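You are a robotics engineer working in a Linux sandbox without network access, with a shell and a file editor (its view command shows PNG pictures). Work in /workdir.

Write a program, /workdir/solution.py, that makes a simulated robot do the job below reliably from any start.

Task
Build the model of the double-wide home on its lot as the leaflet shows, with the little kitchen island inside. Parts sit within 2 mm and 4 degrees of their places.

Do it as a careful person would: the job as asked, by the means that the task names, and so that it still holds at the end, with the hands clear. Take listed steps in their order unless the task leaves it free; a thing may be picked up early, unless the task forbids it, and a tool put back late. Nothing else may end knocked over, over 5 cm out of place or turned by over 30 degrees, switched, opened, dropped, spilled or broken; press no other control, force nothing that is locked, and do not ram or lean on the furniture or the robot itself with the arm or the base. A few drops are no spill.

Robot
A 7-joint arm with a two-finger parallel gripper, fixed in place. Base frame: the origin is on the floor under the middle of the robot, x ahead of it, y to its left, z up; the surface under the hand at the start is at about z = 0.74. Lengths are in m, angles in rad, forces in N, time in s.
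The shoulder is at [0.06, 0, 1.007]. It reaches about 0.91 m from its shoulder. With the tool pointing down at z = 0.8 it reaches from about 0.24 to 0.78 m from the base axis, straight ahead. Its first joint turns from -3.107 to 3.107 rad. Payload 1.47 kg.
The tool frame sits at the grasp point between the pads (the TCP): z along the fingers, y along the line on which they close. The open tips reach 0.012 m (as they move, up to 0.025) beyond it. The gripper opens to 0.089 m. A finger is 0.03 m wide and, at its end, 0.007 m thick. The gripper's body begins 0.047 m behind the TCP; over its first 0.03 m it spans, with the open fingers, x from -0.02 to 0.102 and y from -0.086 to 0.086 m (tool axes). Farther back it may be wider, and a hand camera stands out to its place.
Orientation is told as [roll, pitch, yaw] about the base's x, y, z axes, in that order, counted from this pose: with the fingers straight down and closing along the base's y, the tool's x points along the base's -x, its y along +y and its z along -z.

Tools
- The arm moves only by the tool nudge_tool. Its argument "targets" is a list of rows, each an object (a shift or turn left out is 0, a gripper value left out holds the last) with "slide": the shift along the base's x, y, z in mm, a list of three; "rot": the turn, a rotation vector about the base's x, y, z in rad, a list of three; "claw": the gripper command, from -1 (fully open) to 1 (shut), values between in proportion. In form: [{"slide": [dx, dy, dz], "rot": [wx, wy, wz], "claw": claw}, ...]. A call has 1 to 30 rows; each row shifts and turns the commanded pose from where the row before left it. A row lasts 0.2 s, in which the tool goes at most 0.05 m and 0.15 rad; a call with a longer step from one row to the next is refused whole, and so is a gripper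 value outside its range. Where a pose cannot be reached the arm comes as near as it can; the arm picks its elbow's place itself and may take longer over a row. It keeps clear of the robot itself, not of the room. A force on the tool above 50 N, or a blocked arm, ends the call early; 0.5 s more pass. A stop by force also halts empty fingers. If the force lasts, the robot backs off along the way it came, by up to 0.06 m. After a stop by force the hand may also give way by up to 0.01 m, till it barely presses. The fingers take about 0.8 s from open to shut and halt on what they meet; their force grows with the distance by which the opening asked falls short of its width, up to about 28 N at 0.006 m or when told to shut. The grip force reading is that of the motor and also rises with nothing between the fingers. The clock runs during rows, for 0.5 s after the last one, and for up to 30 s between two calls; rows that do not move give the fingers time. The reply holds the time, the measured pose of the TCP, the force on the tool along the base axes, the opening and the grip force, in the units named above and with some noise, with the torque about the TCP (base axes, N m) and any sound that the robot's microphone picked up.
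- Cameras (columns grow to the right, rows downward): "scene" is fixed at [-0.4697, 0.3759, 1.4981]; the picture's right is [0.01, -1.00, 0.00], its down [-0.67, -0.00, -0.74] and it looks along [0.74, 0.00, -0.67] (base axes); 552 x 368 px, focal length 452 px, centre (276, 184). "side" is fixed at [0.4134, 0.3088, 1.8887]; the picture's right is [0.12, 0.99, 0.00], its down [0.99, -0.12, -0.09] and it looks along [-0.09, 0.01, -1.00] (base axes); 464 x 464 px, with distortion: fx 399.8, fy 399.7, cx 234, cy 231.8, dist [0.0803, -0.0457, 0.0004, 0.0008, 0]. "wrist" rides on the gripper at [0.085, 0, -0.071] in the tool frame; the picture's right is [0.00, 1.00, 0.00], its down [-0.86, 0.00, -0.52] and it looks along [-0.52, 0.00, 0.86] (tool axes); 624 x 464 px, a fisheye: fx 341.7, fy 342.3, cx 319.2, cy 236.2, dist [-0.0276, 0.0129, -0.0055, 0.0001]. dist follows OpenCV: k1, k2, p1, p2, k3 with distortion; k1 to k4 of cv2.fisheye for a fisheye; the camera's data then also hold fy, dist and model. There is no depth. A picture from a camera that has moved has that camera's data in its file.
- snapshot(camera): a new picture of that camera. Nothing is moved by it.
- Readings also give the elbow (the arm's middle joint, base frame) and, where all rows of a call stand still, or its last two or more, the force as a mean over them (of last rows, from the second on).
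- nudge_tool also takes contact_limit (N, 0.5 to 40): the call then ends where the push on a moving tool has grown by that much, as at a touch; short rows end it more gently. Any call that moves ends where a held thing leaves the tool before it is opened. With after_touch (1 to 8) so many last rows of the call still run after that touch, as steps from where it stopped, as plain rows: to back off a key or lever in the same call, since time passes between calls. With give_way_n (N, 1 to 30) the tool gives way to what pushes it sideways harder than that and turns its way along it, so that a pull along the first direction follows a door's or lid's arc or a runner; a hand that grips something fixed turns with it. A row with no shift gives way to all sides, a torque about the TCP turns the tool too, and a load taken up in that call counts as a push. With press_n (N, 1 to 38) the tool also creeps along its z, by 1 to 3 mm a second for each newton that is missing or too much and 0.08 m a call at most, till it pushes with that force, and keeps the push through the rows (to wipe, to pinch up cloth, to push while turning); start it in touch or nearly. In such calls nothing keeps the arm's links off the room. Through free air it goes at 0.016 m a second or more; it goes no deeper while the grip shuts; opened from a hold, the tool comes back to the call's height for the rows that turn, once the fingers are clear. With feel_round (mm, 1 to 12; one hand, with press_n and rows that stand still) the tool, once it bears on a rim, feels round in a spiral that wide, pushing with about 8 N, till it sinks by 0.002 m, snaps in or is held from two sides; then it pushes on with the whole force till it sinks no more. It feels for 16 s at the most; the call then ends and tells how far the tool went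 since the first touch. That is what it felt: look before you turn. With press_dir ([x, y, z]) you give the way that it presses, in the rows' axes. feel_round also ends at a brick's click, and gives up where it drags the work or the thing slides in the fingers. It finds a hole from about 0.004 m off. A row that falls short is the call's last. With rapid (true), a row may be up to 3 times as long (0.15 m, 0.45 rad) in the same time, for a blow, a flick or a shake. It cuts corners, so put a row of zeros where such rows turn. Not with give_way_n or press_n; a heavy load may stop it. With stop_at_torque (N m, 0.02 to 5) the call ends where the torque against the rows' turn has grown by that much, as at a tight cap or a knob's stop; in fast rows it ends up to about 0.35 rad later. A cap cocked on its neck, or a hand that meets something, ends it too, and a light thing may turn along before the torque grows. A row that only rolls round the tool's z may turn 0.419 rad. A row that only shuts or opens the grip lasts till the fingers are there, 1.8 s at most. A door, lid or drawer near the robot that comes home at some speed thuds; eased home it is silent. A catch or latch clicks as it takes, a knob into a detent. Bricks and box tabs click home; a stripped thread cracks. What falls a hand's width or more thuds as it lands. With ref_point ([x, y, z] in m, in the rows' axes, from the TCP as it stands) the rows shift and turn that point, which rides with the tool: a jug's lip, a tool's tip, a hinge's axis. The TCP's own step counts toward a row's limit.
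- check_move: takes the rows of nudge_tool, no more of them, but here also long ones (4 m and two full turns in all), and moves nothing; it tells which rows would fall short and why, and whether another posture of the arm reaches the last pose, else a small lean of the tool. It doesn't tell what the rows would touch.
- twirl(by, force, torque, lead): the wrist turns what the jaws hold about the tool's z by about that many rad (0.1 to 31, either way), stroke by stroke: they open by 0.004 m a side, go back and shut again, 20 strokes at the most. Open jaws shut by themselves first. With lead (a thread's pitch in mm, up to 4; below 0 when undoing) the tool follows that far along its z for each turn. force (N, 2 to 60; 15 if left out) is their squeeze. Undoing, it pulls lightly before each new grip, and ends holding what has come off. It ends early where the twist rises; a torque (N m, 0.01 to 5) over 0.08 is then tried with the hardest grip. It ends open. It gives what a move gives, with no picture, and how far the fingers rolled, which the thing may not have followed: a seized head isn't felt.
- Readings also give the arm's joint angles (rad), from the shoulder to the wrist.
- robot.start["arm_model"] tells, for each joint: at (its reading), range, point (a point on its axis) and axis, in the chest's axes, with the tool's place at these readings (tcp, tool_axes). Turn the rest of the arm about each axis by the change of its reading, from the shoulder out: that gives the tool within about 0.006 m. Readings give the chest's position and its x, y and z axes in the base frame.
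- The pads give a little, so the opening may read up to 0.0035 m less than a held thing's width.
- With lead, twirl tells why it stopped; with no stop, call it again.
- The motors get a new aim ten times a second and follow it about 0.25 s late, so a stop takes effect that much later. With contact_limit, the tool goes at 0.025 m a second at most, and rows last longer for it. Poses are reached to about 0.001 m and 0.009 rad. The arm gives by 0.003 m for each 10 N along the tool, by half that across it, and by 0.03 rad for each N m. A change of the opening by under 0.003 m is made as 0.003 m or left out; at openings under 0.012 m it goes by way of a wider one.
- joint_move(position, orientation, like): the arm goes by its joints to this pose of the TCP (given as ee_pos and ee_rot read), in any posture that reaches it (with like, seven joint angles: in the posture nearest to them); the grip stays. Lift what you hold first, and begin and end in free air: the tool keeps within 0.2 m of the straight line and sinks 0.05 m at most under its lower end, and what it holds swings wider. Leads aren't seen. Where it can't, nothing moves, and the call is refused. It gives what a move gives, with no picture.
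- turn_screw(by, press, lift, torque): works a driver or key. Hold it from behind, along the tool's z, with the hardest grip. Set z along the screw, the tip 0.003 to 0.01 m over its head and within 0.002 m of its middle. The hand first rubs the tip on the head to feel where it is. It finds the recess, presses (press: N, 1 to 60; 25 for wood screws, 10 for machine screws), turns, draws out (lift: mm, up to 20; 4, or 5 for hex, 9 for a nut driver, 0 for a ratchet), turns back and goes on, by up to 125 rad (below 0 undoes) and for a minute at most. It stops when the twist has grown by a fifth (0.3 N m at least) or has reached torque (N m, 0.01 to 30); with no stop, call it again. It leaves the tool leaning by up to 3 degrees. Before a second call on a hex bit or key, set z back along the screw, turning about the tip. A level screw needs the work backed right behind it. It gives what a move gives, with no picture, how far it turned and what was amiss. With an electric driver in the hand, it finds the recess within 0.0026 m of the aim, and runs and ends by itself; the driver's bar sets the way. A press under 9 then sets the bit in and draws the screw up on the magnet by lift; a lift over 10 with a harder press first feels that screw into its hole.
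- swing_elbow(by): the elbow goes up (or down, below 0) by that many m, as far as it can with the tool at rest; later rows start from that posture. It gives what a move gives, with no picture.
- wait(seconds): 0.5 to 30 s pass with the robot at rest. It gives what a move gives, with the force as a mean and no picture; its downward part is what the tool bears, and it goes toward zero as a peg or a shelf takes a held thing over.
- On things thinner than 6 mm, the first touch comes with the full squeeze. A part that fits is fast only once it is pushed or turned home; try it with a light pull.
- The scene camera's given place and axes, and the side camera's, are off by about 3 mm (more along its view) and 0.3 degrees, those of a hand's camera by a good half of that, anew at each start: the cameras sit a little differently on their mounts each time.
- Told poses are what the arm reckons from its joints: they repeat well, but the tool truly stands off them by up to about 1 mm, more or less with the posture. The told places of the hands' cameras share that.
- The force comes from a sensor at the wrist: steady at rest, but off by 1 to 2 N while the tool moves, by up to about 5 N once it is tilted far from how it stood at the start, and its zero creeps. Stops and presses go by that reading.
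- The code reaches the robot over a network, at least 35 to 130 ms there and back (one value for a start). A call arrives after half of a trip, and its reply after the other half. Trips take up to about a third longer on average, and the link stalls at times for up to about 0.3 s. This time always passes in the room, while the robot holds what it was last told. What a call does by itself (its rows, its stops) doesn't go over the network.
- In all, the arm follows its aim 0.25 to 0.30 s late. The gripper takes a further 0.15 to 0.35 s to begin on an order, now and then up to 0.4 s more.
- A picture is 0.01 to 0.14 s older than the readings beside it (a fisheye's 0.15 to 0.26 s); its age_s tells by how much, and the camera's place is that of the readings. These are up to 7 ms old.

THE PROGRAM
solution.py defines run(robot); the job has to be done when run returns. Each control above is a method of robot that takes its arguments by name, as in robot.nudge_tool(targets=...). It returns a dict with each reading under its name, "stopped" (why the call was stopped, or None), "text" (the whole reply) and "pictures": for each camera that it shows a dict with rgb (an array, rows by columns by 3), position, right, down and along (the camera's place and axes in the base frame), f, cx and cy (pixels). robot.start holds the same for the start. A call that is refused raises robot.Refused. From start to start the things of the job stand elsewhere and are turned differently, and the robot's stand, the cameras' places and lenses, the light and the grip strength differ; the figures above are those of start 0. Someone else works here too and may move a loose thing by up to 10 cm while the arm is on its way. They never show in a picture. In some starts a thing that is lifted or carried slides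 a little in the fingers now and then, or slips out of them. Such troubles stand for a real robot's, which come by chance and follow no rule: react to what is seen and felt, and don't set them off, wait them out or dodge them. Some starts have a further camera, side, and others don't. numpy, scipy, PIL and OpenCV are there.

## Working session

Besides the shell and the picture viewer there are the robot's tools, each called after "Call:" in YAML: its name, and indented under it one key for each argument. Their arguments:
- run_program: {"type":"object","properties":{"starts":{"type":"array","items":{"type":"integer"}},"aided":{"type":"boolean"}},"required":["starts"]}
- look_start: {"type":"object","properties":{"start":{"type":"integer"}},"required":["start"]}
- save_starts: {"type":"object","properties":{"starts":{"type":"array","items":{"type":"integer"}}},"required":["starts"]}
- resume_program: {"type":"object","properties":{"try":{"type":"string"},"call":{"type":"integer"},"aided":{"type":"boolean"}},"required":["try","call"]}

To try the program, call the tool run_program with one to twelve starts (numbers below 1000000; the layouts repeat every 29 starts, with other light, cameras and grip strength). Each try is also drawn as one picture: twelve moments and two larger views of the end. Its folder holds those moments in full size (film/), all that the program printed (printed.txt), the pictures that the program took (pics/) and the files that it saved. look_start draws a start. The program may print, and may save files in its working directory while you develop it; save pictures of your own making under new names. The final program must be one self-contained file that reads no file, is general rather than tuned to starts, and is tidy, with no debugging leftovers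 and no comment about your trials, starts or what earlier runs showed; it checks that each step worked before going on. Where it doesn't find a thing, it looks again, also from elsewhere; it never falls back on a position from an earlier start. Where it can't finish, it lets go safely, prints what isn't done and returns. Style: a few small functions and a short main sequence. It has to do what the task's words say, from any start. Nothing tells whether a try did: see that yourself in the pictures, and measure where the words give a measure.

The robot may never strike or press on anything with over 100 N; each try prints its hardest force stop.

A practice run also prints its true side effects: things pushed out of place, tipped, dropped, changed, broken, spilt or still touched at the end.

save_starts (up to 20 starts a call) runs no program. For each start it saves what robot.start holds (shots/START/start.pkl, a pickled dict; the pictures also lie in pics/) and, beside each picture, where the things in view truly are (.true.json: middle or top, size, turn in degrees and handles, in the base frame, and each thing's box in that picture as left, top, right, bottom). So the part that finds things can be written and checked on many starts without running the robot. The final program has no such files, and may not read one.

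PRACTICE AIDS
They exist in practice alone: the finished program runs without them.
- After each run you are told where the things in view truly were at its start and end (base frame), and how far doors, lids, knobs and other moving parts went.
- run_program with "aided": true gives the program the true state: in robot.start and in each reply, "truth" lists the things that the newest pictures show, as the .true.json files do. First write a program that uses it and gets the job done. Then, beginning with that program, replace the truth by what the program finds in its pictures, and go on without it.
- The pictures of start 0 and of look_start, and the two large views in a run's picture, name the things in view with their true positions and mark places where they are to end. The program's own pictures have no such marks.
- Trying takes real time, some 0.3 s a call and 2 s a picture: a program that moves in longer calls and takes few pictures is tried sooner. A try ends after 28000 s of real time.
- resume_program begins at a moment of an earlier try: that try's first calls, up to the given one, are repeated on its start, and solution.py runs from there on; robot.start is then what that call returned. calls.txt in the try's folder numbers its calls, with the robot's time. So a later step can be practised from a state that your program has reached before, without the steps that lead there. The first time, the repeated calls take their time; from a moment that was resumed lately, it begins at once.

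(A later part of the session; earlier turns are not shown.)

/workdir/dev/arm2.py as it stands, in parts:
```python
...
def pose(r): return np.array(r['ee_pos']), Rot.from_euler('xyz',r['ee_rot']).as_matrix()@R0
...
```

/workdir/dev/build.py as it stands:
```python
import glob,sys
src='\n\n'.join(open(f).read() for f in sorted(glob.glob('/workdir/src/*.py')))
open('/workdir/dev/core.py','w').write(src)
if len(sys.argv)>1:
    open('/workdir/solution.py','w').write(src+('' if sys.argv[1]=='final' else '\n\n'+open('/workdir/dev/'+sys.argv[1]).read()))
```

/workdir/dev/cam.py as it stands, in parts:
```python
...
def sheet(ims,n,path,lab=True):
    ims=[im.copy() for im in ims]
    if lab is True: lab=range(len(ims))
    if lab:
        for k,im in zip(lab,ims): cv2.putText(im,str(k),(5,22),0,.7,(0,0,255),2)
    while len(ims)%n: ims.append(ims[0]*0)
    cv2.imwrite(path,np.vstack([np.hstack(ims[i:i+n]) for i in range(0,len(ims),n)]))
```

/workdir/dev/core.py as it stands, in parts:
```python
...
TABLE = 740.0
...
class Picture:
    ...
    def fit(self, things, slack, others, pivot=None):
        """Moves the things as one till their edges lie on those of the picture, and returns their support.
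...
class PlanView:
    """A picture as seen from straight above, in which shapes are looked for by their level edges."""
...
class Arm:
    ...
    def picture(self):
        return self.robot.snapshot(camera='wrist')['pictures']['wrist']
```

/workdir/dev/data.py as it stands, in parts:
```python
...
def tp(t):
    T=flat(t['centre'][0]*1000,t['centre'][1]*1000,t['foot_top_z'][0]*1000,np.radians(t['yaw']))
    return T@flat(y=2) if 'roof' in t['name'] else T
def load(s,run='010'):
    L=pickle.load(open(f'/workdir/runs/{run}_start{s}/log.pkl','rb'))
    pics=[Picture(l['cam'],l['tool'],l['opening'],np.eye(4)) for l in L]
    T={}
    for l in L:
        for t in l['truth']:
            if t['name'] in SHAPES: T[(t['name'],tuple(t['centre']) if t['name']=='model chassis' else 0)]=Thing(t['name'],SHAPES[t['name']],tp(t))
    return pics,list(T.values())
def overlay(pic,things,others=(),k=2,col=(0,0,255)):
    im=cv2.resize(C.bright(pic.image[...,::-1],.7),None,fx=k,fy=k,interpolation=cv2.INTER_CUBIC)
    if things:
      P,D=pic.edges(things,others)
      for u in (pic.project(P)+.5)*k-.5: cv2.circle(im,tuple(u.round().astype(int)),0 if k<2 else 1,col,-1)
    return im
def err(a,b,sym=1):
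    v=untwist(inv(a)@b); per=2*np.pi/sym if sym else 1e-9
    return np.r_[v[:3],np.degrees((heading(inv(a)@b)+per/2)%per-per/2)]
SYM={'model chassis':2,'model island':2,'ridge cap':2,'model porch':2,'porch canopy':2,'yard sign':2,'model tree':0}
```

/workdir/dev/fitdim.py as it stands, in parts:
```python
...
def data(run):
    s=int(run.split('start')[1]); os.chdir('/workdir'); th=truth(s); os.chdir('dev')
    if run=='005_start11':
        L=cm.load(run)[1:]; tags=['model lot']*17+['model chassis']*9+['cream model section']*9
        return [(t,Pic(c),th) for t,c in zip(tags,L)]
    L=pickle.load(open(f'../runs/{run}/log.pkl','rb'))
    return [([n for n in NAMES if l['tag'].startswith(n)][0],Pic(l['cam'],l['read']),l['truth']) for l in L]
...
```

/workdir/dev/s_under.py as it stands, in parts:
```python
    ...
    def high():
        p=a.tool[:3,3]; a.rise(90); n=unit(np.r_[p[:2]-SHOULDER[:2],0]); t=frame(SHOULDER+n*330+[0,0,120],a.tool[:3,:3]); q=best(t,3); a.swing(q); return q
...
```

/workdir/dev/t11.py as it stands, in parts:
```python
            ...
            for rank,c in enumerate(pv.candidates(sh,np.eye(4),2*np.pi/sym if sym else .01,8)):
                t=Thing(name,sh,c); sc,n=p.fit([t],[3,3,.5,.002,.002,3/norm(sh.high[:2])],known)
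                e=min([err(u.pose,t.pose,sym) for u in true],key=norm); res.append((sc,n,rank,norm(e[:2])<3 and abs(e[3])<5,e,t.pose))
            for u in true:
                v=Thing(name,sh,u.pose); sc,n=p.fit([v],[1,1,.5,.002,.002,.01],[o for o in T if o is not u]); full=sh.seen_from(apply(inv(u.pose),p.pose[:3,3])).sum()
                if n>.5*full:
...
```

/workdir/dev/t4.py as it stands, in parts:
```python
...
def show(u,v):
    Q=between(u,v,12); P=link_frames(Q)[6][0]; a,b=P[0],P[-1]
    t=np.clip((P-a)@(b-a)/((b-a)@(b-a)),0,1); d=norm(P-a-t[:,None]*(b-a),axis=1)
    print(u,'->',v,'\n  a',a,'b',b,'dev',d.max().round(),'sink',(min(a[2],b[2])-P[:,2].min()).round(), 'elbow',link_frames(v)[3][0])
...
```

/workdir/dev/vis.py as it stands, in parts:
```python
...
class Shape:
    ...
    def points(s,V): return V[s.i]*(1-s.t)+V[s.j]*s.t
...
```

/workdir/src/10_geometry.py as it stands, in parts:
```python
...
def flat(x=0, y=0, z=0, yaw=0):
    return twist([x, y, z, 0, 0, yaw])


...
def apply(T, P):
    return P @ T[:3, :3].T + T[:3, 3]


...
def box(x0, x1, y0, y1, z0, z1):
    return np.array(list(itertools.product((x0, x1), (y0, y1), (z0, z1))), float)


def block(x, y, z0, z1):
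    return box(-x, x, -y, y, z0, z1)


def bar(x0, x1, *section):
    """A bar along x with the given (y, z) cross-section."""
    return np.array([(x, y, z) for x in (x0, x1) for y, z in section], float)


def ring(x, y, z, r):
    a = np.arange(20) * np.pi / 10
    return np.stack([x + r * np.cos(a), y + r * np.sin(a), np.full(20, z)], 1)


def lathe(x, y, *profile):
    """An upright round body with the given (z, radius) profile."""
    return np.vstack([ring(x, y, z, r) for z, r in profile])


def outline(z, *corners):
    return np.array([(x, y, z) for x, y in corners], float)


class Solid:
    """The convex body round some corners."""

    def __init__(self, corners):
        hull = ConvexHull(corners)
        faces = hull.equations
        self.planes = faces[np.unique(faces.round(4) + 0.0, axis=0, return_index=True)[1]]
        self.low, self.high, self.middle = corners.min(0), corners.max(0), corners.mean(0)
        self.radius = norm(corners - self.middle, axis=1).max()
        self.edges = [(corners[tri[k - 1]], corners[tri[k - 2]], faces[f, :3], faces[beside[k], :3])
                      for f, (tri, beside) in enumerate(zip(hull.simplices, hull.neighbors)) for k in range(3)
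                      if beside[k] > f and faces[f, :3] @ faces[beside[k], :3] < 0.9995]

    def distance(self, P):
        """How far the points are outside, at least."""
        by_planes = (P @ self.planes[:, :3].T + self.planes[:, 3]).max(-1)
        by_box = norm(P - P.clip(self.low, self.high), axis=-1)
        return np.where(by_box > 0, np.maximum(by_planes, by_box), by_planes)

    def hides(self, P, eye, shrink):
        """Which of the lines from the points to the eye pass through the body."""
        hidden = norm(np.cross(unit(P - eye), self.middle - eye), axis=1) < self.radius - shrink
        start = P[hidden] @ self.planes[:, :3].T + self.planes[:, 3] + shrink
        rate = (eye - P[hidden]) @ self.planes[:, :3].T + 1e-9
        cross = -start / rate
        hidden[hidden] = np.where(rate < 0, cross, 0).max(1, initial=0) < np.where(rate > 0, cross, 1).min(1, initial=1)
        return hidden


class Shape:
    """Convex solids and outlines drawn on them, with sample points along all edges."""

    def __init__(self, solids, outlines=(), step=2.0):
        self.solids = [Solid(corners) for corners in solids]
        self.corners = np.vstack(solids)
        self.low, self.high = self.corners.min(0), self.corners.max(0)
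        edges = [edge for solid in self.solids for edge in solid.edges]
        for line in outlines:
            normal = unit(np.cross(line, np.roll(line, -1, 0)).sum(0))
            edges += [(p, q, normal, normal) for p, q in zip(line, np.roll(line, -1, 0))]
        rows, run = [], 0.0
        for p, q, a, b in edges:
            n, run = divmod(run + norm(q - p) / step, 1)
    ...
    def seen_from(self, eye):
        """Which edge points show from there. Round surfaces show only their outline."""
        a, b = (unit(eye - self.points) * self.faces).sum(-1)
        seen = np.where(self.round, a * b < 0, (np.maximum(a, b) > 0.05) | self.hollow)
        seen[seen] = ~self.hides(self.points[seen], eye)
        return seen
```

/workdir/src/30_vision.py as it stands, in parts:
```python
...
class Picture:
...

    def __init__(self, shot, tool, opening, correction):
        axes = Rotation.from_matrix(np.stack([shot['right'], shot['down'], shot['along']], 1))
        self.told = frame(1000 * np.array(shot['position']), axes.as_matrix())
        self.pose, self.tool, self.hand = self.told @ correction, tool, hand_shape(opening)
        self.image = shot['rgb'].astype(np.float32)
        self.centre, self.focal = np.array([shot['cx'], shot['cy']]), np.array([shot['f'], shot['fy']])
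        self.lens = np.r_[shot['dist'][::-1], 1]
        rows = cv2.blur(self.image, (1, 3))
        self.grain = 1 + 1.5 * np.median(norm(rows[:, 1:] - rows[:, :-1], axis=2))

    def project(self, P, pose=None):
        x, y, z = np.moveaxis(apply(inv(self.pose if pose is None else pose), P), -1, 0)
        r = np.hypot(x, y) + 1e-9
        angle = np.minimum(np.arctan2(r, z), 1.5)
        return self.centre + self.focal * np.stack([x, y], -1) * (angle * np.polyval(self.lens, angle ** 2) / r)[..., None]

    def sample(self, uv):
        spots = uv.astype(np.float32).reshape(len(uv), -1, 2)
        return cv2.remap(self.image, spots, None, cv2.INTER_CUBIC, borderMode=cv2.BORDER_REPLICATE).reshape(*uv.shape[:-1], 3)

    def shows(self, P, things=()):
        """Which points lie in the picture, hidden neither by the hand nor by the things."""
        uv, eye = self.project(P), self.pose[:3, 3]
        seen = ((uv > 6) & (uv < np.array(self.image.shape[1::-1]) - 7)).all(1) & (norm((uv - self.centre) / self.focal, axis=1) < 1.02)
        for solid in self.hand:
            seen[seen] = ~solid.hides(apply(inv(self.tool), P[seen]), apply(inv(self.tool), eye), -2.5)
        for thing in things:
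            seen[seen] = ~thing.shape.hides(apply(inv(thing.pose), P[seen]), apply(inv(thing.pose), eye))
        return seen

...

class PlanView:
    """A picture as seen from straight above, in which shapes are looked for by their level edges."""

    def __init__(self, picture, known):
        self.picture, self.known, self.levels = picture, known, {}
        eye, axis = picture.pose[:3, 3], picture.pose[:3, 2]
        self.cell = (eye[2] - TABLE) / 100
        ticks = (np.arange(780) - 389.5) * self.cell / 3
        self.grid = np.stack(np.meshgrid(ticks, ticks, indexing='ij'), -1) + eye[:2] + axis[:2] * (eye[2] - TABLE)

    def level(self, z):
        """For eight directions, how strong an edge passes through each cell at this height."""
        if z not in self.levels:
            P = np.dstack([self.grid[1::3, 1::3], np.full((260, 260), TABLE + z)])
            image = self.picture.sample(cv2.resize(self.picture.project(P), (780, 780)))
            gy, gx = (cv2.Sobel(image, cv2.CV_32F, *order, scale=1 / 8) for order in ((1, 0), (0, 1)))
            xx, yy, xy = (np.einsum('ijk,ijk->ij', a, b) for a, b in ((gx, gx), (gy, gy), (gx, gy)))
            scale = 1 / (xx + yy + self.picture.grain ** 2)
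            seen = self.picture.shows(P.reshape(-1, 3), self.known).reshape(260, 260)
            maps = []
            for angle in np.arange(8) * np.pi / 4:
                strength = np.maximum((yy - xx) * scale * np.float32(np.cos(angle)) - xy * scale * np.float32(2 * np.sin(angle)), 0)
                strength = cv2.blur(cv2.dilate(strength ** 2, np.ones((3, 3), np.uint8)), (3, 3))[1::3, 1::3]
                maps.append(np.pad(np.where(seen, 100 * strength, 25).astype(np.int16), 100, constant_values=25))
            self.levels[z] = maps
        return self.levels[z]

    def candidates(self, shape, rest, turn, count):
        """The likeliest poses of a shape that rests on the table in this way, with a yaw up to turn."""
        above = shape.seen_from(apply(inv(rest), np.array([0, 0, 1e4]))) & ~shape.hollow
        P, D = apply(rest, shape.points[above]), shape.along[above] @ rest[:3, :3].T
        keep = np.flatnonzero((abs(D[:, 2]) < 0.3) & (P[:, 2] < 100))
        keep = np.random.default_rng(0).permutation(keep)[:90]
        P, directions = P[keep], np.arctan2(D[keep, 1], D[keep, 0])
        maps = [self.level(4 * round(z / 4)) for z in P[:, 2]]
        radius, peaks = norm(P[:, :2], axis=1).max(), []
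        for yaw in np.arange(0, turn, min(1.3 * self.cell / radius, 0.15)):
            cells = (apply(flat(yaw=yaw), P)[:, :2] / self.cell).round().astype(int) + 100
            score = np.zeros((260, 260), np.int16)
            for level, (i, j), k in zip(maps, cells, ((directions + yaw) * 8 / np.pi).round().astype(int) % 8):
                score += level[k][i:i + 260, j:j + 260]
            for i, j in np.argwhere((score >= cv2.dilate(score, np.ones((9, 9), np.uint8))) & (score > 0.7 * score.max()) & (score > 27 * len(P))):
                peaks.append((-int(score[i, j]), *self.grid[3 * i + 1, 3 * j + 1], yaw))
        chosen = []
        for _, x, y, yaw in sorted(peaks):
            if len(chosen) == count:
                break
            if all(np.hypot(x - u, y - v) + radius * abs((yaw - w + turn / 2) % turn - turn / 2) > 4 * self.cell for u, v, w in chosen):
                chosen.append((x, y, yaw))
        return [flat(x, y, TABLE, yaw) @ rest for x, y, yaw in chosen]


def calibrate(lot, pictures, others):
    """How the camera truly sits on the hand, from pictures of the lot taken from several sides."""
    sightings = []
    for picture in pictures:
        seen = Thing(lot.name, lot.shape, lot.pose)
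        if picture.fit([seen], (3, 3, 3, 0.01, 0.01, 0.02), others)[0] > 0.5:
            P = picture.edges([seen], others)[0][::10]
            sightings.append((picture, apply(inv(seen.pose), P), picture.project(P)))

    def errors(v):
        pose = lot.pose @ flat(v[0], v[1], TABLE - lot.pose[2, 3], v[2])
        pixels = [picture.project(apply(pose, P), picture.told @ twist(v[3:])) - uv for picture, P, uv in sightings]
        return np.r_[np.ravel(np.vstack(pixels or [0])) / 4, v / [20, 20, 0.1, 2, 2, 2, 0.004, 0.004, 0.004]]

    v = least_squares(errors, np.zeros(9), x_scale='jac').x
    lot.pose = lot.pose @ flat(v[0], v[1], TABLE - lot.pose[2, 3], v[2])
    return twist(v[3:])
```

```bash
cd /workdir; python3 - <<'E'
p='/workdir/src/10_geometry.py'; s=open(p).read()
s=s.replace('''    """Convex solids and outlines drawn on them, with sample points along all edges."""

    def __init__(self, solids, outlines=(), step=2.0):
        self.solids = [Solid(corners) for corners in solids]
''','''    """Convex solids, outlines drawn on them and spots of known tint, with sample points along all edges."""

    def __init__(self, solids, outlines=(), paint=(), step=2.0):
        self.solids, self.paint = [Solid(corners) for corners in solids], paint
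''')
s=s.replace('''class Solid:''','''def stripe(x0, x1, y, z):
    return np.linspace((x0, y, z), (x1, y, z), 7)


class Solid:''')
open(p,'w').write(s)
E
cat > src/20_kit.py <<'E'
# ---------------------------------------------------------------- the kit
# A part's frame has its origin in the middle of its underside and x along its length.
# A tint is the logarithm of red / green, blue / green and brightness, against the lot's concrete.

CONCRETE, GRASS, BLACK, SLATE = (0, 0, 0), (-0.3, -0.46, -0.5), (0, 0.07, -1), (-0.02, 0.1, -0.7)
GREY, CREAM, SAND, BRICK = (-0.03, 0.03, 0.1), (0.02, -0.05, 0.05), (0.06, -0.15, 0.2), (0.58, -0.12, -0.5)
PINE, TEAL, LEAF = (-0.29, -0.09, -0.8), (-0.19, 0.03, -0.6), (-0.5, -0.58, -1)
RED, OAK, TAUPE = (0.8, 0.02, -0.55), (0.14, -0.14, -0.3), (0.14, -0.1, -0.45)


def peg(x, y, z0, z1, r):
    return lathe(x, y, (z0, r), (z1 - 0.45 * r, r), (z1, 0.55 * r))


def lot_shape():
    pegs = [peg(x, y, 11, 30, 2.9) for x in (-70, 70) for y in (12.25, 67.5)] + [peg(-106, -65.6, 11, 19.5, 2.9)]
    pegs += [peg(x + side * apart, y, 11, 19.2, 2.0) for side in (-1, 1)
             for x, apart, y in ((30, 12, -36.6), (30, 9, -64.1), (-45.3, 13, -85.75))]
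    concrete = outline(11.75, (103.2, 97.8), (-103.2, 97.8), (-103.2, -19), (-1.85, -19), (-1.85, -59.7), (14, -59.7),
                       (14, -106.7), (46, -106.7), (46, -59.7), (61.85, -59.7), (61.85, -19), (103.2, -19))
    driveway = outline(11.75, (111, -106.7), (141, -106.7), (141, 59), (111, 59))
    paint = [(CONCRETE, stripe(-90, 90, 40, 12)), (GRASS, stripe(-130, -20, -40, 12))]
    return Shape([block(144.3, 106.7, 0, 11.2)] + pegs, [concrete, driveway], paint, step=3)


def leaflet_shape():
    def on_board(*spots):
        return np.array([(x, 0.1673 * z - 47.2, z) for x, z in spots])
    paint = [(CONCRETE, on_board(*itertools.product((x,), range(10, 100, 20)))) for x in (-205, 50, 190)]
    board = bar(-210, 210, (-47, 0), (-46, 0), (3.2, 300), (4.2, 300))
    return Shape([board], [on_board((78, 14), (170, 14), (170, 81), (78, 81))], paint, step=5)


def chassis_shape():
    rails = [box(-98, 98, 18 * side, 23 * side, 0, 12) for side in (-1, 1)]
    bars = [box(x0, x1, -18, 18, 0, 12) for x0, x1 in ((-98, -94), (-78, -62), (-6, 6), (62, 78), (94, 98))]
    paint = [(BLACK, stripe(-90, 90, y, 12)) for y in (-20.5, 20.5)]
    paint += [(BLACK, outline(12, *itertools.product((-70, 0, 70), (-10, 10))))]
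    return Shape(rails + bars, [ring(x, 0, 12, 3.35) for x in (-70, 70)], paint)


def section_shape(tint, doorway, fittings):
    """The doorway, from one x to another, is in the marriage wall at +y."""
    walls = [box(-100, 100, -27.4, -24.4, 5, 40), box(-100, doorway[0], 24.4, 27.4, 5, 40),
             box(doorway[1], 100, 24.4, 27.4, 5, 40)]
    walls += [box(x0, x1, -24.4, 24.4, 5, top) for x0, x1, top in ((-100, -97, 40), (-2, 2, 33), (97, 100, 40))]
    paint = [(tint, stripe(*doorway, y, 40) * [side, 1, 1]) for side, y in ((1, -25.9), (-1, -25.9), (-1, 25.9))]
    return Shape([block(100, 27.4, 0, 5)] + walls + fittings, [ring(x, 0, 5, 3.35) for x in (-70, 70)], paint)


def roof_shape(tint, x, y, top, outlines=()):
    """The high edge is at +y, and the cooler or chimney measures 2x by 2y."""
    plug = np.vstack([block(96.5, 24, 3.3, 6), block(94.3, 21.8, 0, 0)])
    slope = bar(-101, 101, (-31, 6), (-31, 9.8), (21.5, 22.8), (21.5, 6))
    gables = [bar(101 * side, 104 * side, (-31, 6), (-31, 9.8), (27.5, 24.2), (27.5, 6)) for side in (-1, 1)]
    solids = [plug, slope, box(-101, 101, 21.5, 27.5, 6, 8), box(-x, x, -6 - y, y - 6, 12, top)] + gables
    paint = [(SLATE, stripe(20, 90, -5, 16.3)), (SLATE, stripe(-90, -20, -5, 16.3))]
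    return Shape(solids, outlines, paint + [(tint, outline(top, *itertools.product((-5.3, 5.3), (-11, -6, -1))))])


def ridge_shape():
    keel = bar(-100.3, 100.3, (-5.6, 14.3), (5.6, 14.3), (-5.6, 3), (5.6, 3), (-3.4, 0), (3.4, 0))
    cap = bar(-100.3, 100.3, (-9, 14.3), (9, 14.3), (-9, 22), (9, 22), (0, 25))
    return Shape([keel, cap], paint=[(PINE, stripe(-96, 96, y, 23.4)) for y in (-5, 5)])


def island_shape():
    solids = [block(16.9, 5.9, 0, 12), block(17.9, 6.3, 12, 12.8)]
    return Shape(solids, paint=[(TAUPE, stripe(-14, 14, 0, 12.8))], step=1)


def stairway_shape():
    steps = [box(-15, 15, y0, y1, 0, top) for y0, y1, top in ((0.1, 11.9, 12), (-5.9, 0.1, 8), (-11.9, -5.9, 4))]
    paint = [(GREY, stripe(-4, 4, 5, 12)), (GREY, stripe(-12, 12, -9, 4))]
    return Shape(steps, [ring(x, 5.1, 12, 2.5) for x in (-9, 9)], paint, step=1.5)


def porch_shape():
    holes = [(x, y) for x in (-24, 24) for y in (-12, 12)] + [(-12, 0), (12, 0)]
    paint = [(OAK, stripe(-18, 18, y, 16)) for y in (-13, 13)]
    return Shape([block(28.9, 19.95, 0, 16)], [ring(x, y, 16, 2.4) for x, y in holes], paint, step=1.5)


def canopy_shape():
    posts = [lathe(x, y, (0, 1.25), (1, 2.1), (47.5, 2.1)) for x in (-24, 24) for y in (-12, 12)]
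    return Shape([block(27.7, 15.25, 47.5, 56)] + posts, paint=[(TEAL, stripe(-22, 22, y, 56)) for y in (-9, 9)], step=1.5)


def sign_shape():
    label = np.array([(-20.2, -2.8, 10.3), (20.2, -2.8, 10.3), (20.2, -2.8, 27.4), (-20.2, -2.8, 27.4)])
    solids = [block(21, 7, 0, 8.5), block(21, 2.8, 8.5, 36)]
    return Shape(solids, [label, label * [-1, -1, 1]], [(RED, stripe(-18, 18, 0, 36))], step=1.5)


def tree_shape():
    crown = lathe(0, 0, (23.3, 15.8), (26, 18), (49, 18), (65, 11.8), (76, 0.8))
    solids = [lathe(0, 0, (0, 16), (10, 16)), lathe(0, 0, (10, 4.5), (23.3, 4.5)), crown]
    return Shape(solids, paint=[(LEAF, ring(0, 0, 66, 10.8)[::2])])


class Thing:
    """Something with a shape and, once it is found, a pose."""

    def __init__(self, name, shape, pose=None):
        self.name, self.shape, self.pose = name, shape, pose


SHAPES = {'model lot': lot_shape(), 'model leaflet': leaflet_shape(), 'model chassis': chassis_shape(),
          'grey model section': section_shape(GREY, (12, 75), [box(4, 60, -24.4, -15.4, 5, 17.1)]),
          'cream model section': section_shape(CREAM, (-75, -12), [peg(x, 0, 5, 10, 1.8) for x in (-50, -30)]),
          'cooler roof': roof_shape(SAND, 9, 8, 31), 'chimney roof': roof_shape(BRICK, 7, 7, 36, [outline(36, (-4, -10), (4, -10), (4, -2), (-4, -2))]),
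          'ridge cap': ridge_shape(), 'model island': island_shape(), 'model stairway': stairway_shape(), 'model porch': porch_shape(),
          'porch canopy': canopy_shape(), 'yard sign': sign_shape(), 'model tree': tree_shape()}
E
python3 - <<'E'
p='/workdir/src/30_vision.py'; s=open(p).read()
s=s.replace('''    def __init__(self, shot, tool, opening, correction):''','''    def __init__(self, shot, tool, opening, correction, white):''')
s=s.replace('''        self.image = shot['rgb'].astype(np.float32)
''','''        self.image, self.white = shot['rgb'].astype(np.float32), white
''')
s=s.replace('''    def shows(self, P''','''    def likeness(self, colours, tint):
        """How well colours of this picture agree with a tint, from 0 to 1."""
        r, g, b = np.moveaxis(np.log(np.maximum(colours, 1) / self.white), -1, 0)
        spread = np.array([0.09, 0.09, 0.5]) + 0.25 * np.abs(tint) * [1, 1, 0]
        return np.exp(-0.5 * (((np.stack([r - g, b - g, (r + g + b) / 3], -1) - tint) / spread) ** 2).sum(-1))

    def paint(self, thing, others):
        """How well the worst of the thing's painted spots that show agrees with the picture."""
        agreement = [1.0]
        for tint, spots in thing.shape.paint:
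            P = apply(thing.pose, spots)
            P = P[self.shows(P, [other for other in others if other is not thing] + [thing])]
            if len(P) > 2:
                around = self.project(P)[:, None] + [(-0.5, -0.5), (-0.5, 0.5), (0.5, -0.5), (0.5, 0.5)]
                agreement.append(self.likeness(self.sample(around).mean(1), tint).mean())
        return min(agreement)

    def shows(self, P''')
a=s.index('class PlanView'); b=s.index('def calibrate')
s=s[:a]+'''class PlanView:
    """A picture as seen from straight above, in which shapes are looked for by their level edges and their paint."""

    CELLS, BORDER = 260, 100

    def __init__(self, picture, known):
        self.picture, self.known, self.levels, self.maps = picture, known, {}, {}
        eye, axis = picture.pose[:3, 3], picture.pose[:3, 2]
        self.cell = (eye[2] - TABLE) / 100
        ticks = (np.arange(self.CELLS) - self.CELLS / 2) * self.cell
        self.grid = np.stack(np.meshgrid(ticks, ticks, indexing='ij'), -1) + eye[:2] + axis[:2] * (eye[2] - TABLE)

    def level(self, z):
        """The picture laid onto this height, three pixels to a cell, and which cells show."""
        if z not in self.levels:
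            P = np.dstack([self.grid, np.full(self.grid.shape[:2], TABLE + z)])
            image = self.picture.sample(cv2.resize(self.picture.project(P), None, fx=3, fy=3))
            self.levels[z] = image, self.picture.shows(P.reshape(-1, 3), self.known).reshape(P.shape[:2])
        return self.levels[z]

    def evidence(self, z, tint=None):
        """Maps of how well each cell at this height shows the tint, or else an edge in each of eight directions."""
        key = 4 * round(z / 4), tint
        if key not in self.maps:
            image, seen = self.level(key[0])
            if tint:
                maps = [self.picture.likeness(cv2.blur(image, (2, 2)), tint).astype(np.float32)]
            else:
                gy, gx = (cv2.Sobel(image, cv2.CV_32F, *order, scale=1 / 8) for order in ((1, 0), (0, 1)))
                xx, yy, xy = (np.einsum('ijk,ijk->ij', a, b) for a, b in ((gx, gx), (gy, gy), (gx, gy)))
                scale = 1 / (xx + yy + self.picture.grain ** 2 / 2)
                maps = [np.maximum(((yy - xx) * cos - 2 * xy * sin) * scale, 0) ** 2
                        for cos, sin in ring(0, 0, 0, 1, 8)[:, :2].tolist()]
            maps = [cv2.blur(cv2.dilate(one, np.ones((3, 3), np.uint8)), (3, 3))[1::3, 1::3] for one in maps]
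            self.maps[key] = [np.pad(np.where(seen, 100 * one, 20).astype(np.int16), self.BORDER) for one in maps]
        return self.maps[key]

    def gather(self, maps, P):
        """For each cell, the mean of the maps at these offsets from it."""
        total = np.zeros((self.CELLS, self.CELLS), np.int16)
        for one, (i, j) in zip(maps, (P[:, :2] / self.cell).round().astype(int) + self.BORDER):
            total += one[i:i + self.CELLS, j:j + self.CELLS]
        return total * np.float32(0.01 / len(P))

    def candidates(self, shape, rest, turn, count):
        """The likeliest poses of a shape that rests on the table in this way, with a yaw up to turn."""
        above = shape.seen_from(apply(inv(rest), np.array([0, 0, 1e4]))) & ~shape.hollow
        P, D = apply(rest, shape.points[above]), shape.along[above] @ rest[:3, :3].T
        keep = np.random.default_rng(0).permutation(np.flatnonzero((abs(D[:, 2]) < 0.3) & (P[:, 2] < 100)))[:70]
        P, directions = P[keep], np.arctan2(D[keep, 1], D[keep, 0])
        edges = [self.evidence(z) for z in P[:, 2]]
        spots = [(tint, spot) for tint, stripe in shape.paint for spot in apply(rest, stripe)]
        paints, Q = [self.evidence(spot[2], tint)[0] for tint, spot in spots], np.array([spot for _, spot in spots])
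        radius, peaks = norm(P[:, :2], axis=1).max(), []
        for yaw in np.arange(0, turn, min(1.3 * self.cell / radius, 0.15)):
            turned = [maps[round((direction + yaw) * 8 / np.pi) % 8] for maps, direction in zip(edges, directions)]
            score = self.gather(turned, apply(flat(yaw=yaw), P)) * self.gather(paints, apply(flat(yaw=yaw), Q))
            tops = (score >= cv2.dilate(score, np.ones((9, 9), np.uint8))) & (score > max(0.05, 0.5 * score.max()))
            peaks += [(-score[i, j], *self.grid[i, j], yaw) for i, j in np.argwhere(tops)]
        chosen = []
        for _, x, y, yaw in sorted(peaks):
            apart = [np.hypot(x - u, y - v) + radius * abs((yaw - w + turn / 2) % turn - turn / 2) for u, v, w in chosen]
            if len(chosen) < count and min(apart, default=np.inf) > 4 * self.cell:
                chosen.append((x, y, yaw))
        return [flat(x, y, TABLE, yaw) @ rest for x, y, yaw in chosen]


'''+s[b:]
open(p,'w').write(s)
p='/workdir/src/10_geometry.py'; s=open(p).read()
s=s.replace('''def ring(x, y, z, r):
    a = np.arange(20) * np.pi / 10
    return np.stack([x + r * np.cos(a), y + r * np.sin(a), np.full(20, z)], 1)''','''def ring(x, y, z, r, n=20):
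    a = np.arange(n) * 2 * np.pi / n
    return np.stack([x + r * np.cos(a), y + r * np.sin(a), np.full(n, z)], 1)''')
open(p,'w').write(s)
p='/workdir/dev/data.py'; s=open(p).read()
s=s.replace("np.eye(4)) for l in L]","np.eye(4),np.ones(3)) for l in L]")
s=s.replace("    return pics,list(T.values())","""    p=pics[1]; lot=T['model lot',0]; white=np.median(p.sample(p.project(apply(lot.pose,stripe(-90,90,40,12)))),0)
    for p in pics: p.white=white
    return pics,list(T.values())""")
open(p,'w').write(s)
p='/workdir/dev/t11.py'; s=open(p).read()
s=s.replace("3/norm(sh.high[:2])],known)","3/norm(sh.high[:2])],known); sc*=p.paint(t,known)**.5")
s=s.replace("[o for o in T if o is not u]); full","[o for o in T if o is not u]); sc*=p.paint(v,[o for o in T if o is not u])**.5; full")
s=s.replace(".01,8))",".01,6))")
open(p,'w').write(s)
E
python3 dev/build.py; python3 dev/t11.py
```

```text
198.35364937782288
model chassis
  true 0.25/-1(0.00,41) 0.29/-1(0.00,255) 0.30/1 0.38/1 0.40/0 0.45/0 0.50/0 0.51/1 0.53/-1(0.00,252) 0.54/1 0.55/1 0.56/-1(0.00,271) 0.62/-1(0.00,37) 0.63/1 0.66/0 0.66/3 0.70/0 0.73/3 0.75/0 0.75/1 0.76/0 0.77/0 0.78/1 0.84/3
  false 0.63:487:-:68 0.62:840: chassis:3 0.62:840: chassis:3 0.44:555:ney roof:9 0.41:671:-:69 0.41:609:ney roof:13 0.40:610:ney roof:13 0.39:718:ney roof:11 0.38:577:ney roof:13 0.37:583:-:68
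grey model section
  true 0.63/1 0.66/4 0.67/1 0.70/0 0.75/0 0.76/-1(0.00,208) 0.76/0 0.77/0 0.79/0 0.81/0 0.82/0 0.83/0 0.84/0
  false 0.71:712: section:1 0.66:650: section:4 0.61:998: section:1 0.54:686: section:1 0.53:685: section:1 0.53:704: section:26 0.53:924: section:18 0.51:785: section:26 0.49:956: section:9 0.47:964: section:27
cream model section
  true 0.71/0 0.71/0 0.73/-1(0.00,146) 0.73/1 0.76/1 0.76/0 0.78/0 0.79/0 0.81/0 0.82/0 0.83/2 0.85/-1(0.00,129) 0.86/0 0.87/0
  false 0.69:635: section:1 0.64:764: section:1 0.56:599: section:18 0.53:620: section:1 0.51:942: section:1 0.49:946: section:1 0.48:603:-:101 0.48:849: section:24 0.47:569: section:1 0.47:683: section:1
cooler roof
  true 0.66/0 0.69/0 0.71/0 0.71/0 0.71/1 0.73/1 0.73/0 0.76/2 0.78/4 0.81/4 0.84/3 0.87/0
  false 0.83:569:ney roof:2 0.67:363:ney roof:2 0.67:357:ney roof:2 0.60:561:ler roof:3 0.60:573:ney roof:5 0.58:574:ney roof:5 0.56:375:ler roof:13 0.54:359:ler roof:14 0.52:503:ler roof:5 0.51:446:ler roof:4
chimney roof
  true 0.59/-1(0.00,114) 0.65/0 0.66/0 0.66/0 0.68/0 0.69/0 0.70/0 0.77/0 0.79/0 0.79/0 0.83/1 0.86/0
  false 0.58:572:ney roof:5 0.56:646:ney roof:5 0.51:302:-:92 0.51:304:-:92 0.50:443:ney roof:7 0.46:546:ney roof:4 0.46:446:ney roof:5 0.42:590:ney roof:8 0.41:492:ney roof:10 0.41:518:ney roof:4
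ridge cap
  true 0.43/0 0.44/0 0.47/0 0.53/0 0.57/2 0.59/5 0.61/0 0.63/0 0.64/1 0.84/1
  false 0.84:220:-:105 0.75:240:-:116 0.71:154:idge cap:5 0.71:134:idge cap:5 0.65:433:idge cap:36 0.63:243:-:142 0.62:307:idge cap:26 0.61:172:idge cap:3 0.60:439:idge cap:38 0.60:244:-:125
model island
  true 0.49/-1(0.00,134) 0.58/-1(0.00,256) 0.59/-1(0.00,273) 0.59/-1(0.00,186) 0.65/0 0.71/-1(0.00,281) 0.71/3 0.72/0 0.76/0 0.76/0 0.77/0 0.77/0 0.80/0
  false 0.71:226:l island:4 0.57:214:el porch:15 0.55:226:-:259 0.55:223:el porch:16 0.55:226:el porch:19 0.52:224:el porch:18 0.52:224:el porch:16 0.51:191:-:80 0.51:227:el porch:16 0.51:218:-:113
model stairway
  true 0.55/0 0.56/0 0.60/0 0.63/0 0.63/1 0.63/0 0.64/1 0.64/0 0.65/0 0.67/0 0.72/0 0.72/0 0.77/0
  false 0.56:190:stairway:13 0.50:164:-:221 0.47:165:-:118 0.45:208:-:318 0.43:191:stairway:4 0.42:235:stairway:1 0.42:191:stairway:2 0.42:163:stairway:18 0.42:234:stairway:2 0.41:190:-:243
model porch
  true 0.63/0 0.63/0 0.64/0 0.66/0 0.67/0 0.69/0 0.74/0 0.75/0 0.77/0 0.79/0 0.80/-1(0.00,272) 0.81/0 0.85/0 0.87/0
  false 0.80:288:el porch:4 0.80:288:el porch:4 0.52:288:el porch:4 0.44:288:-:72 0.41:288:-:114 0.41:288:el porch:3 0.41:287:-:93 0.41:288:-:147 0.41:260:-:140 0.40:287:-:86
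porch canopy
  true 0.63/0 0.64/0 0.66/0 0.67/-1(0.00,195) 0.68/0 0.69/0 0.70/0 0.71/0 0.72/0 0.75/0 0.79/0 0.83/0
  false 0.62:274:h canopy:4 0.42:363:h canopy:3 0.40:336:h canopy:5 0.40:384:h canopy:4 0.39:337:h canopy:5 0.36:375:h canopy:9 0.32:252:h canopy:15 0.31:283:h canopy:18 0.30:366:h canopy:18 0.30:317:h canopy:2
yard sign
  true 0.39/0 0.44/0 0.47/0 0.54/0 0.55/0 0.56/0 0.62/0 0.66/0 0.67/0 0.74/0 0.74/0 0.81/0
  false 0.79:156:-:283 0.70:54:-:134 0.69:36:-:185 0.66:126:-:223 0.66:181:-:80 0.62:210:-:358 0.61:223:-:92 0.59:92:-:89 0.58:152:l island:46 0.57:167:-:134
model tree
  true 0.32/0 0.46/-1(0.00,194) 0.47/-1(0.00,183) 0.48/0 0.48/0 0.50/-1(0.00,187) 0.50/0 0.54/-1(0.00,147) 0.56/0 0.56/-1(0.00,161) 0.57/-1(0.00,162) 0.57/0
  false 0.55:18:-:123 0.47:140:del tree:5 0.44:141:del tree:3 0.43:147:del tree:7 0.41:146:del tree:6 0.36:33:-:102 0.32:152:del tree:5 0.25:147:del tree:14 0.22:52:-:79 0.21:171:-:91
```

```bash
cd /workdir; python3 - <<'E'
p='/workdir/dev/data.py'; s=open(p).read()
s+='''
def truths(s,k,run='010'):
    L=pickle.load(open(f'/workdir/runs/{run}_start{s}/log.pkl','rb'))
    return [Thing(t['name'],SHAPES[t['name']],tp(t)) for t in L[k]['truth'] if t['name'] in SHAPES]
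'''
open(p,'w').write(s)
E
cat > dev/t13.py <<'E'
from data import *
R=pickle.load(open('dev/R.pkl','rb')); ims=[]
for name,L in R.items():
    for r in L:
        if r[0]=='T' and r[5]<0 and (name!='model tree' or r[1]==29):
            s,k=r[1:3]; pics,T=load(s); p=pics[k]; p.pose=p.told@pickle.load(open(f'dev/X{s}.pkl','rb')); known=[t for t in T if t.name in('model lot','model leaflet')]
            u=min([t for t in T if t.name==name],key=lambda t:abs(norm(t.pose[:2,3]-p.pose[:2,3])-r[7])); sym=SYM.get(name,1)
            cs=PlanView(p,known).candidates(u.shape,np.eye(4),2*np.pi/sym if sym else .01,12); es=[err(u.pose,c,sym) for c in cs]; i=int(np.argmin([norm(e) for e in es]))
            t=Thing('',u.shape,cs[i]); sc=p.fit([t],[3,3,.5,.002,.002,3/norm(u.shape.high[:2])],known)
            print(len(ims),name,s,k,'rank',i,es[i],'→',err(u.pose,t.pose,sym),round(sc[0],2),'true fit',r[8])
            im=overlay(p,[t],known,2); c=p.project(u.pose[:3,3])*2; ims.append(cv2.getRectSubPix(im,(460,460),tuple(map(float,c))))
C.sheet(ims[:16],4,'view/a.png')
E
python3 dev/t13.py
```

```text
0 model chassis 30 5 rank 0 [-2.4  -3.45  0.   -0.49] → [-0.44 -3.1   0.48 -0.06] 0.71 true fit [-0.43 -3.07  0.51 -0.05]
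1 model chassis 36 6 rank 4 [295.72  17.15   0.   -85.13] → [300.93  17.66   0.3  -89.62] 0.39 true fit [ 0.7   0.71 -0.49  0.01]
2 model chassis 43 5 rank 7 [0.65 2.36 0.   0.  ] → [ 0.27  0.83 -0.21 -0.07] 0.43 true fit [ 0.25  0.87 -0.22 -0.02]
3 model chassis 43 6 rank 9 [292.72  31.18   0.   -77.48] → [294.5   30.68  -0.01 -81.57] 0.39 true fit [ 0.57  0.07 -0.31 -0.27]
4 model chassis 50 6 rank 7 [305.03   8.59   0.   -82.89] → [305.41   5.44   0.03 -84.01] 0.36 true fit [ 0.67 -2.56  0.88 -0.01]
5 grey model section 29 5 rank 10 [10.51 -0.13  0.    0.15] → [ 9.94  0.19 -0.32 -0.04] 0.55 true fit [-1.01 -0.14  0.11 -0.03]
6 cream model section 30 5 rank 8 [-23.59 -86.62   0.    -1.19] → [-22.56 -87.49  -0.7    0.39] 0.54 true fit [ 0.34  2.79 -0.68  0.12]
7 cream model section 50 6 rank 2 [17.78 91.25  0.    3.98] → [15.64 91.3   0.11  4.77] 0.68 true fit [ 0.06 -1.77  0.34  0.19]
8 chimney roof 41 8 rank 7 [0.14 0.34 0.   0.68] → [-0.23  0.66  0.46 -0.28] 0.79 true fit [-0.23  0.57  0.48 -0.22]
9 model island 29 5 rank 9 [85.34 88.5   0.   51.92] → [92.56 85.41 -0.07 53.57] 0.34 true fit [ 0.51  0.08 -0.11  0.06]
10 model island 29 6 rank 5 [ 92.3   72.8    0.   -34.03] → [ 93.    71.1   -0.03 -35.44] 0.57 true fit [-0.59 -1.61  0.13  0.03]
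11 model island 30 5 rank 0 [ 3.01 -1.97  0.   -4.46] → [ 3.68 -1.41 -0.03 -0.06] 0.8 true fit [ 2.81 -1.17 -0.72  0.01]
12 model island 55 5 rank 6 [  2.87  50.33   0.   -16.3 ] → [  2.16  50.54  -0.   -16.35] 0.39 true fit [-0.78 -1.1   0.17 -0.13]
13 model island 55 6 rank 10 [-1.21 -0.43  0.    0.89] → [-0.72 -0.97 -0.03 -0.08] 0.84 true fit [-0.61 -0.87  0.14 -0.04]
14 model porch 30 5 rank 0 [ 1.5  -2.78  0.   -2.02] → [ 3.05 -3.15 -0.25  0.45] 0.85 true fit [ 2.74 -2.54 -0.91  0.31]
15 porch canopy 50 7 rank 9 [-1.48  3.7   0.    6.02] → [1.21 0.91 0.1  0.19] 0.73 true fit [1.21 0.84 0.06 0.06]
16 model tree 29 7 rank 0 [-9.41 -5.75  0.    0.  ] → [-3.97 -2.3   0.09 -0.  ] 0.53 true fit [ 0.51  0.05  0.33 -0.  ]
```

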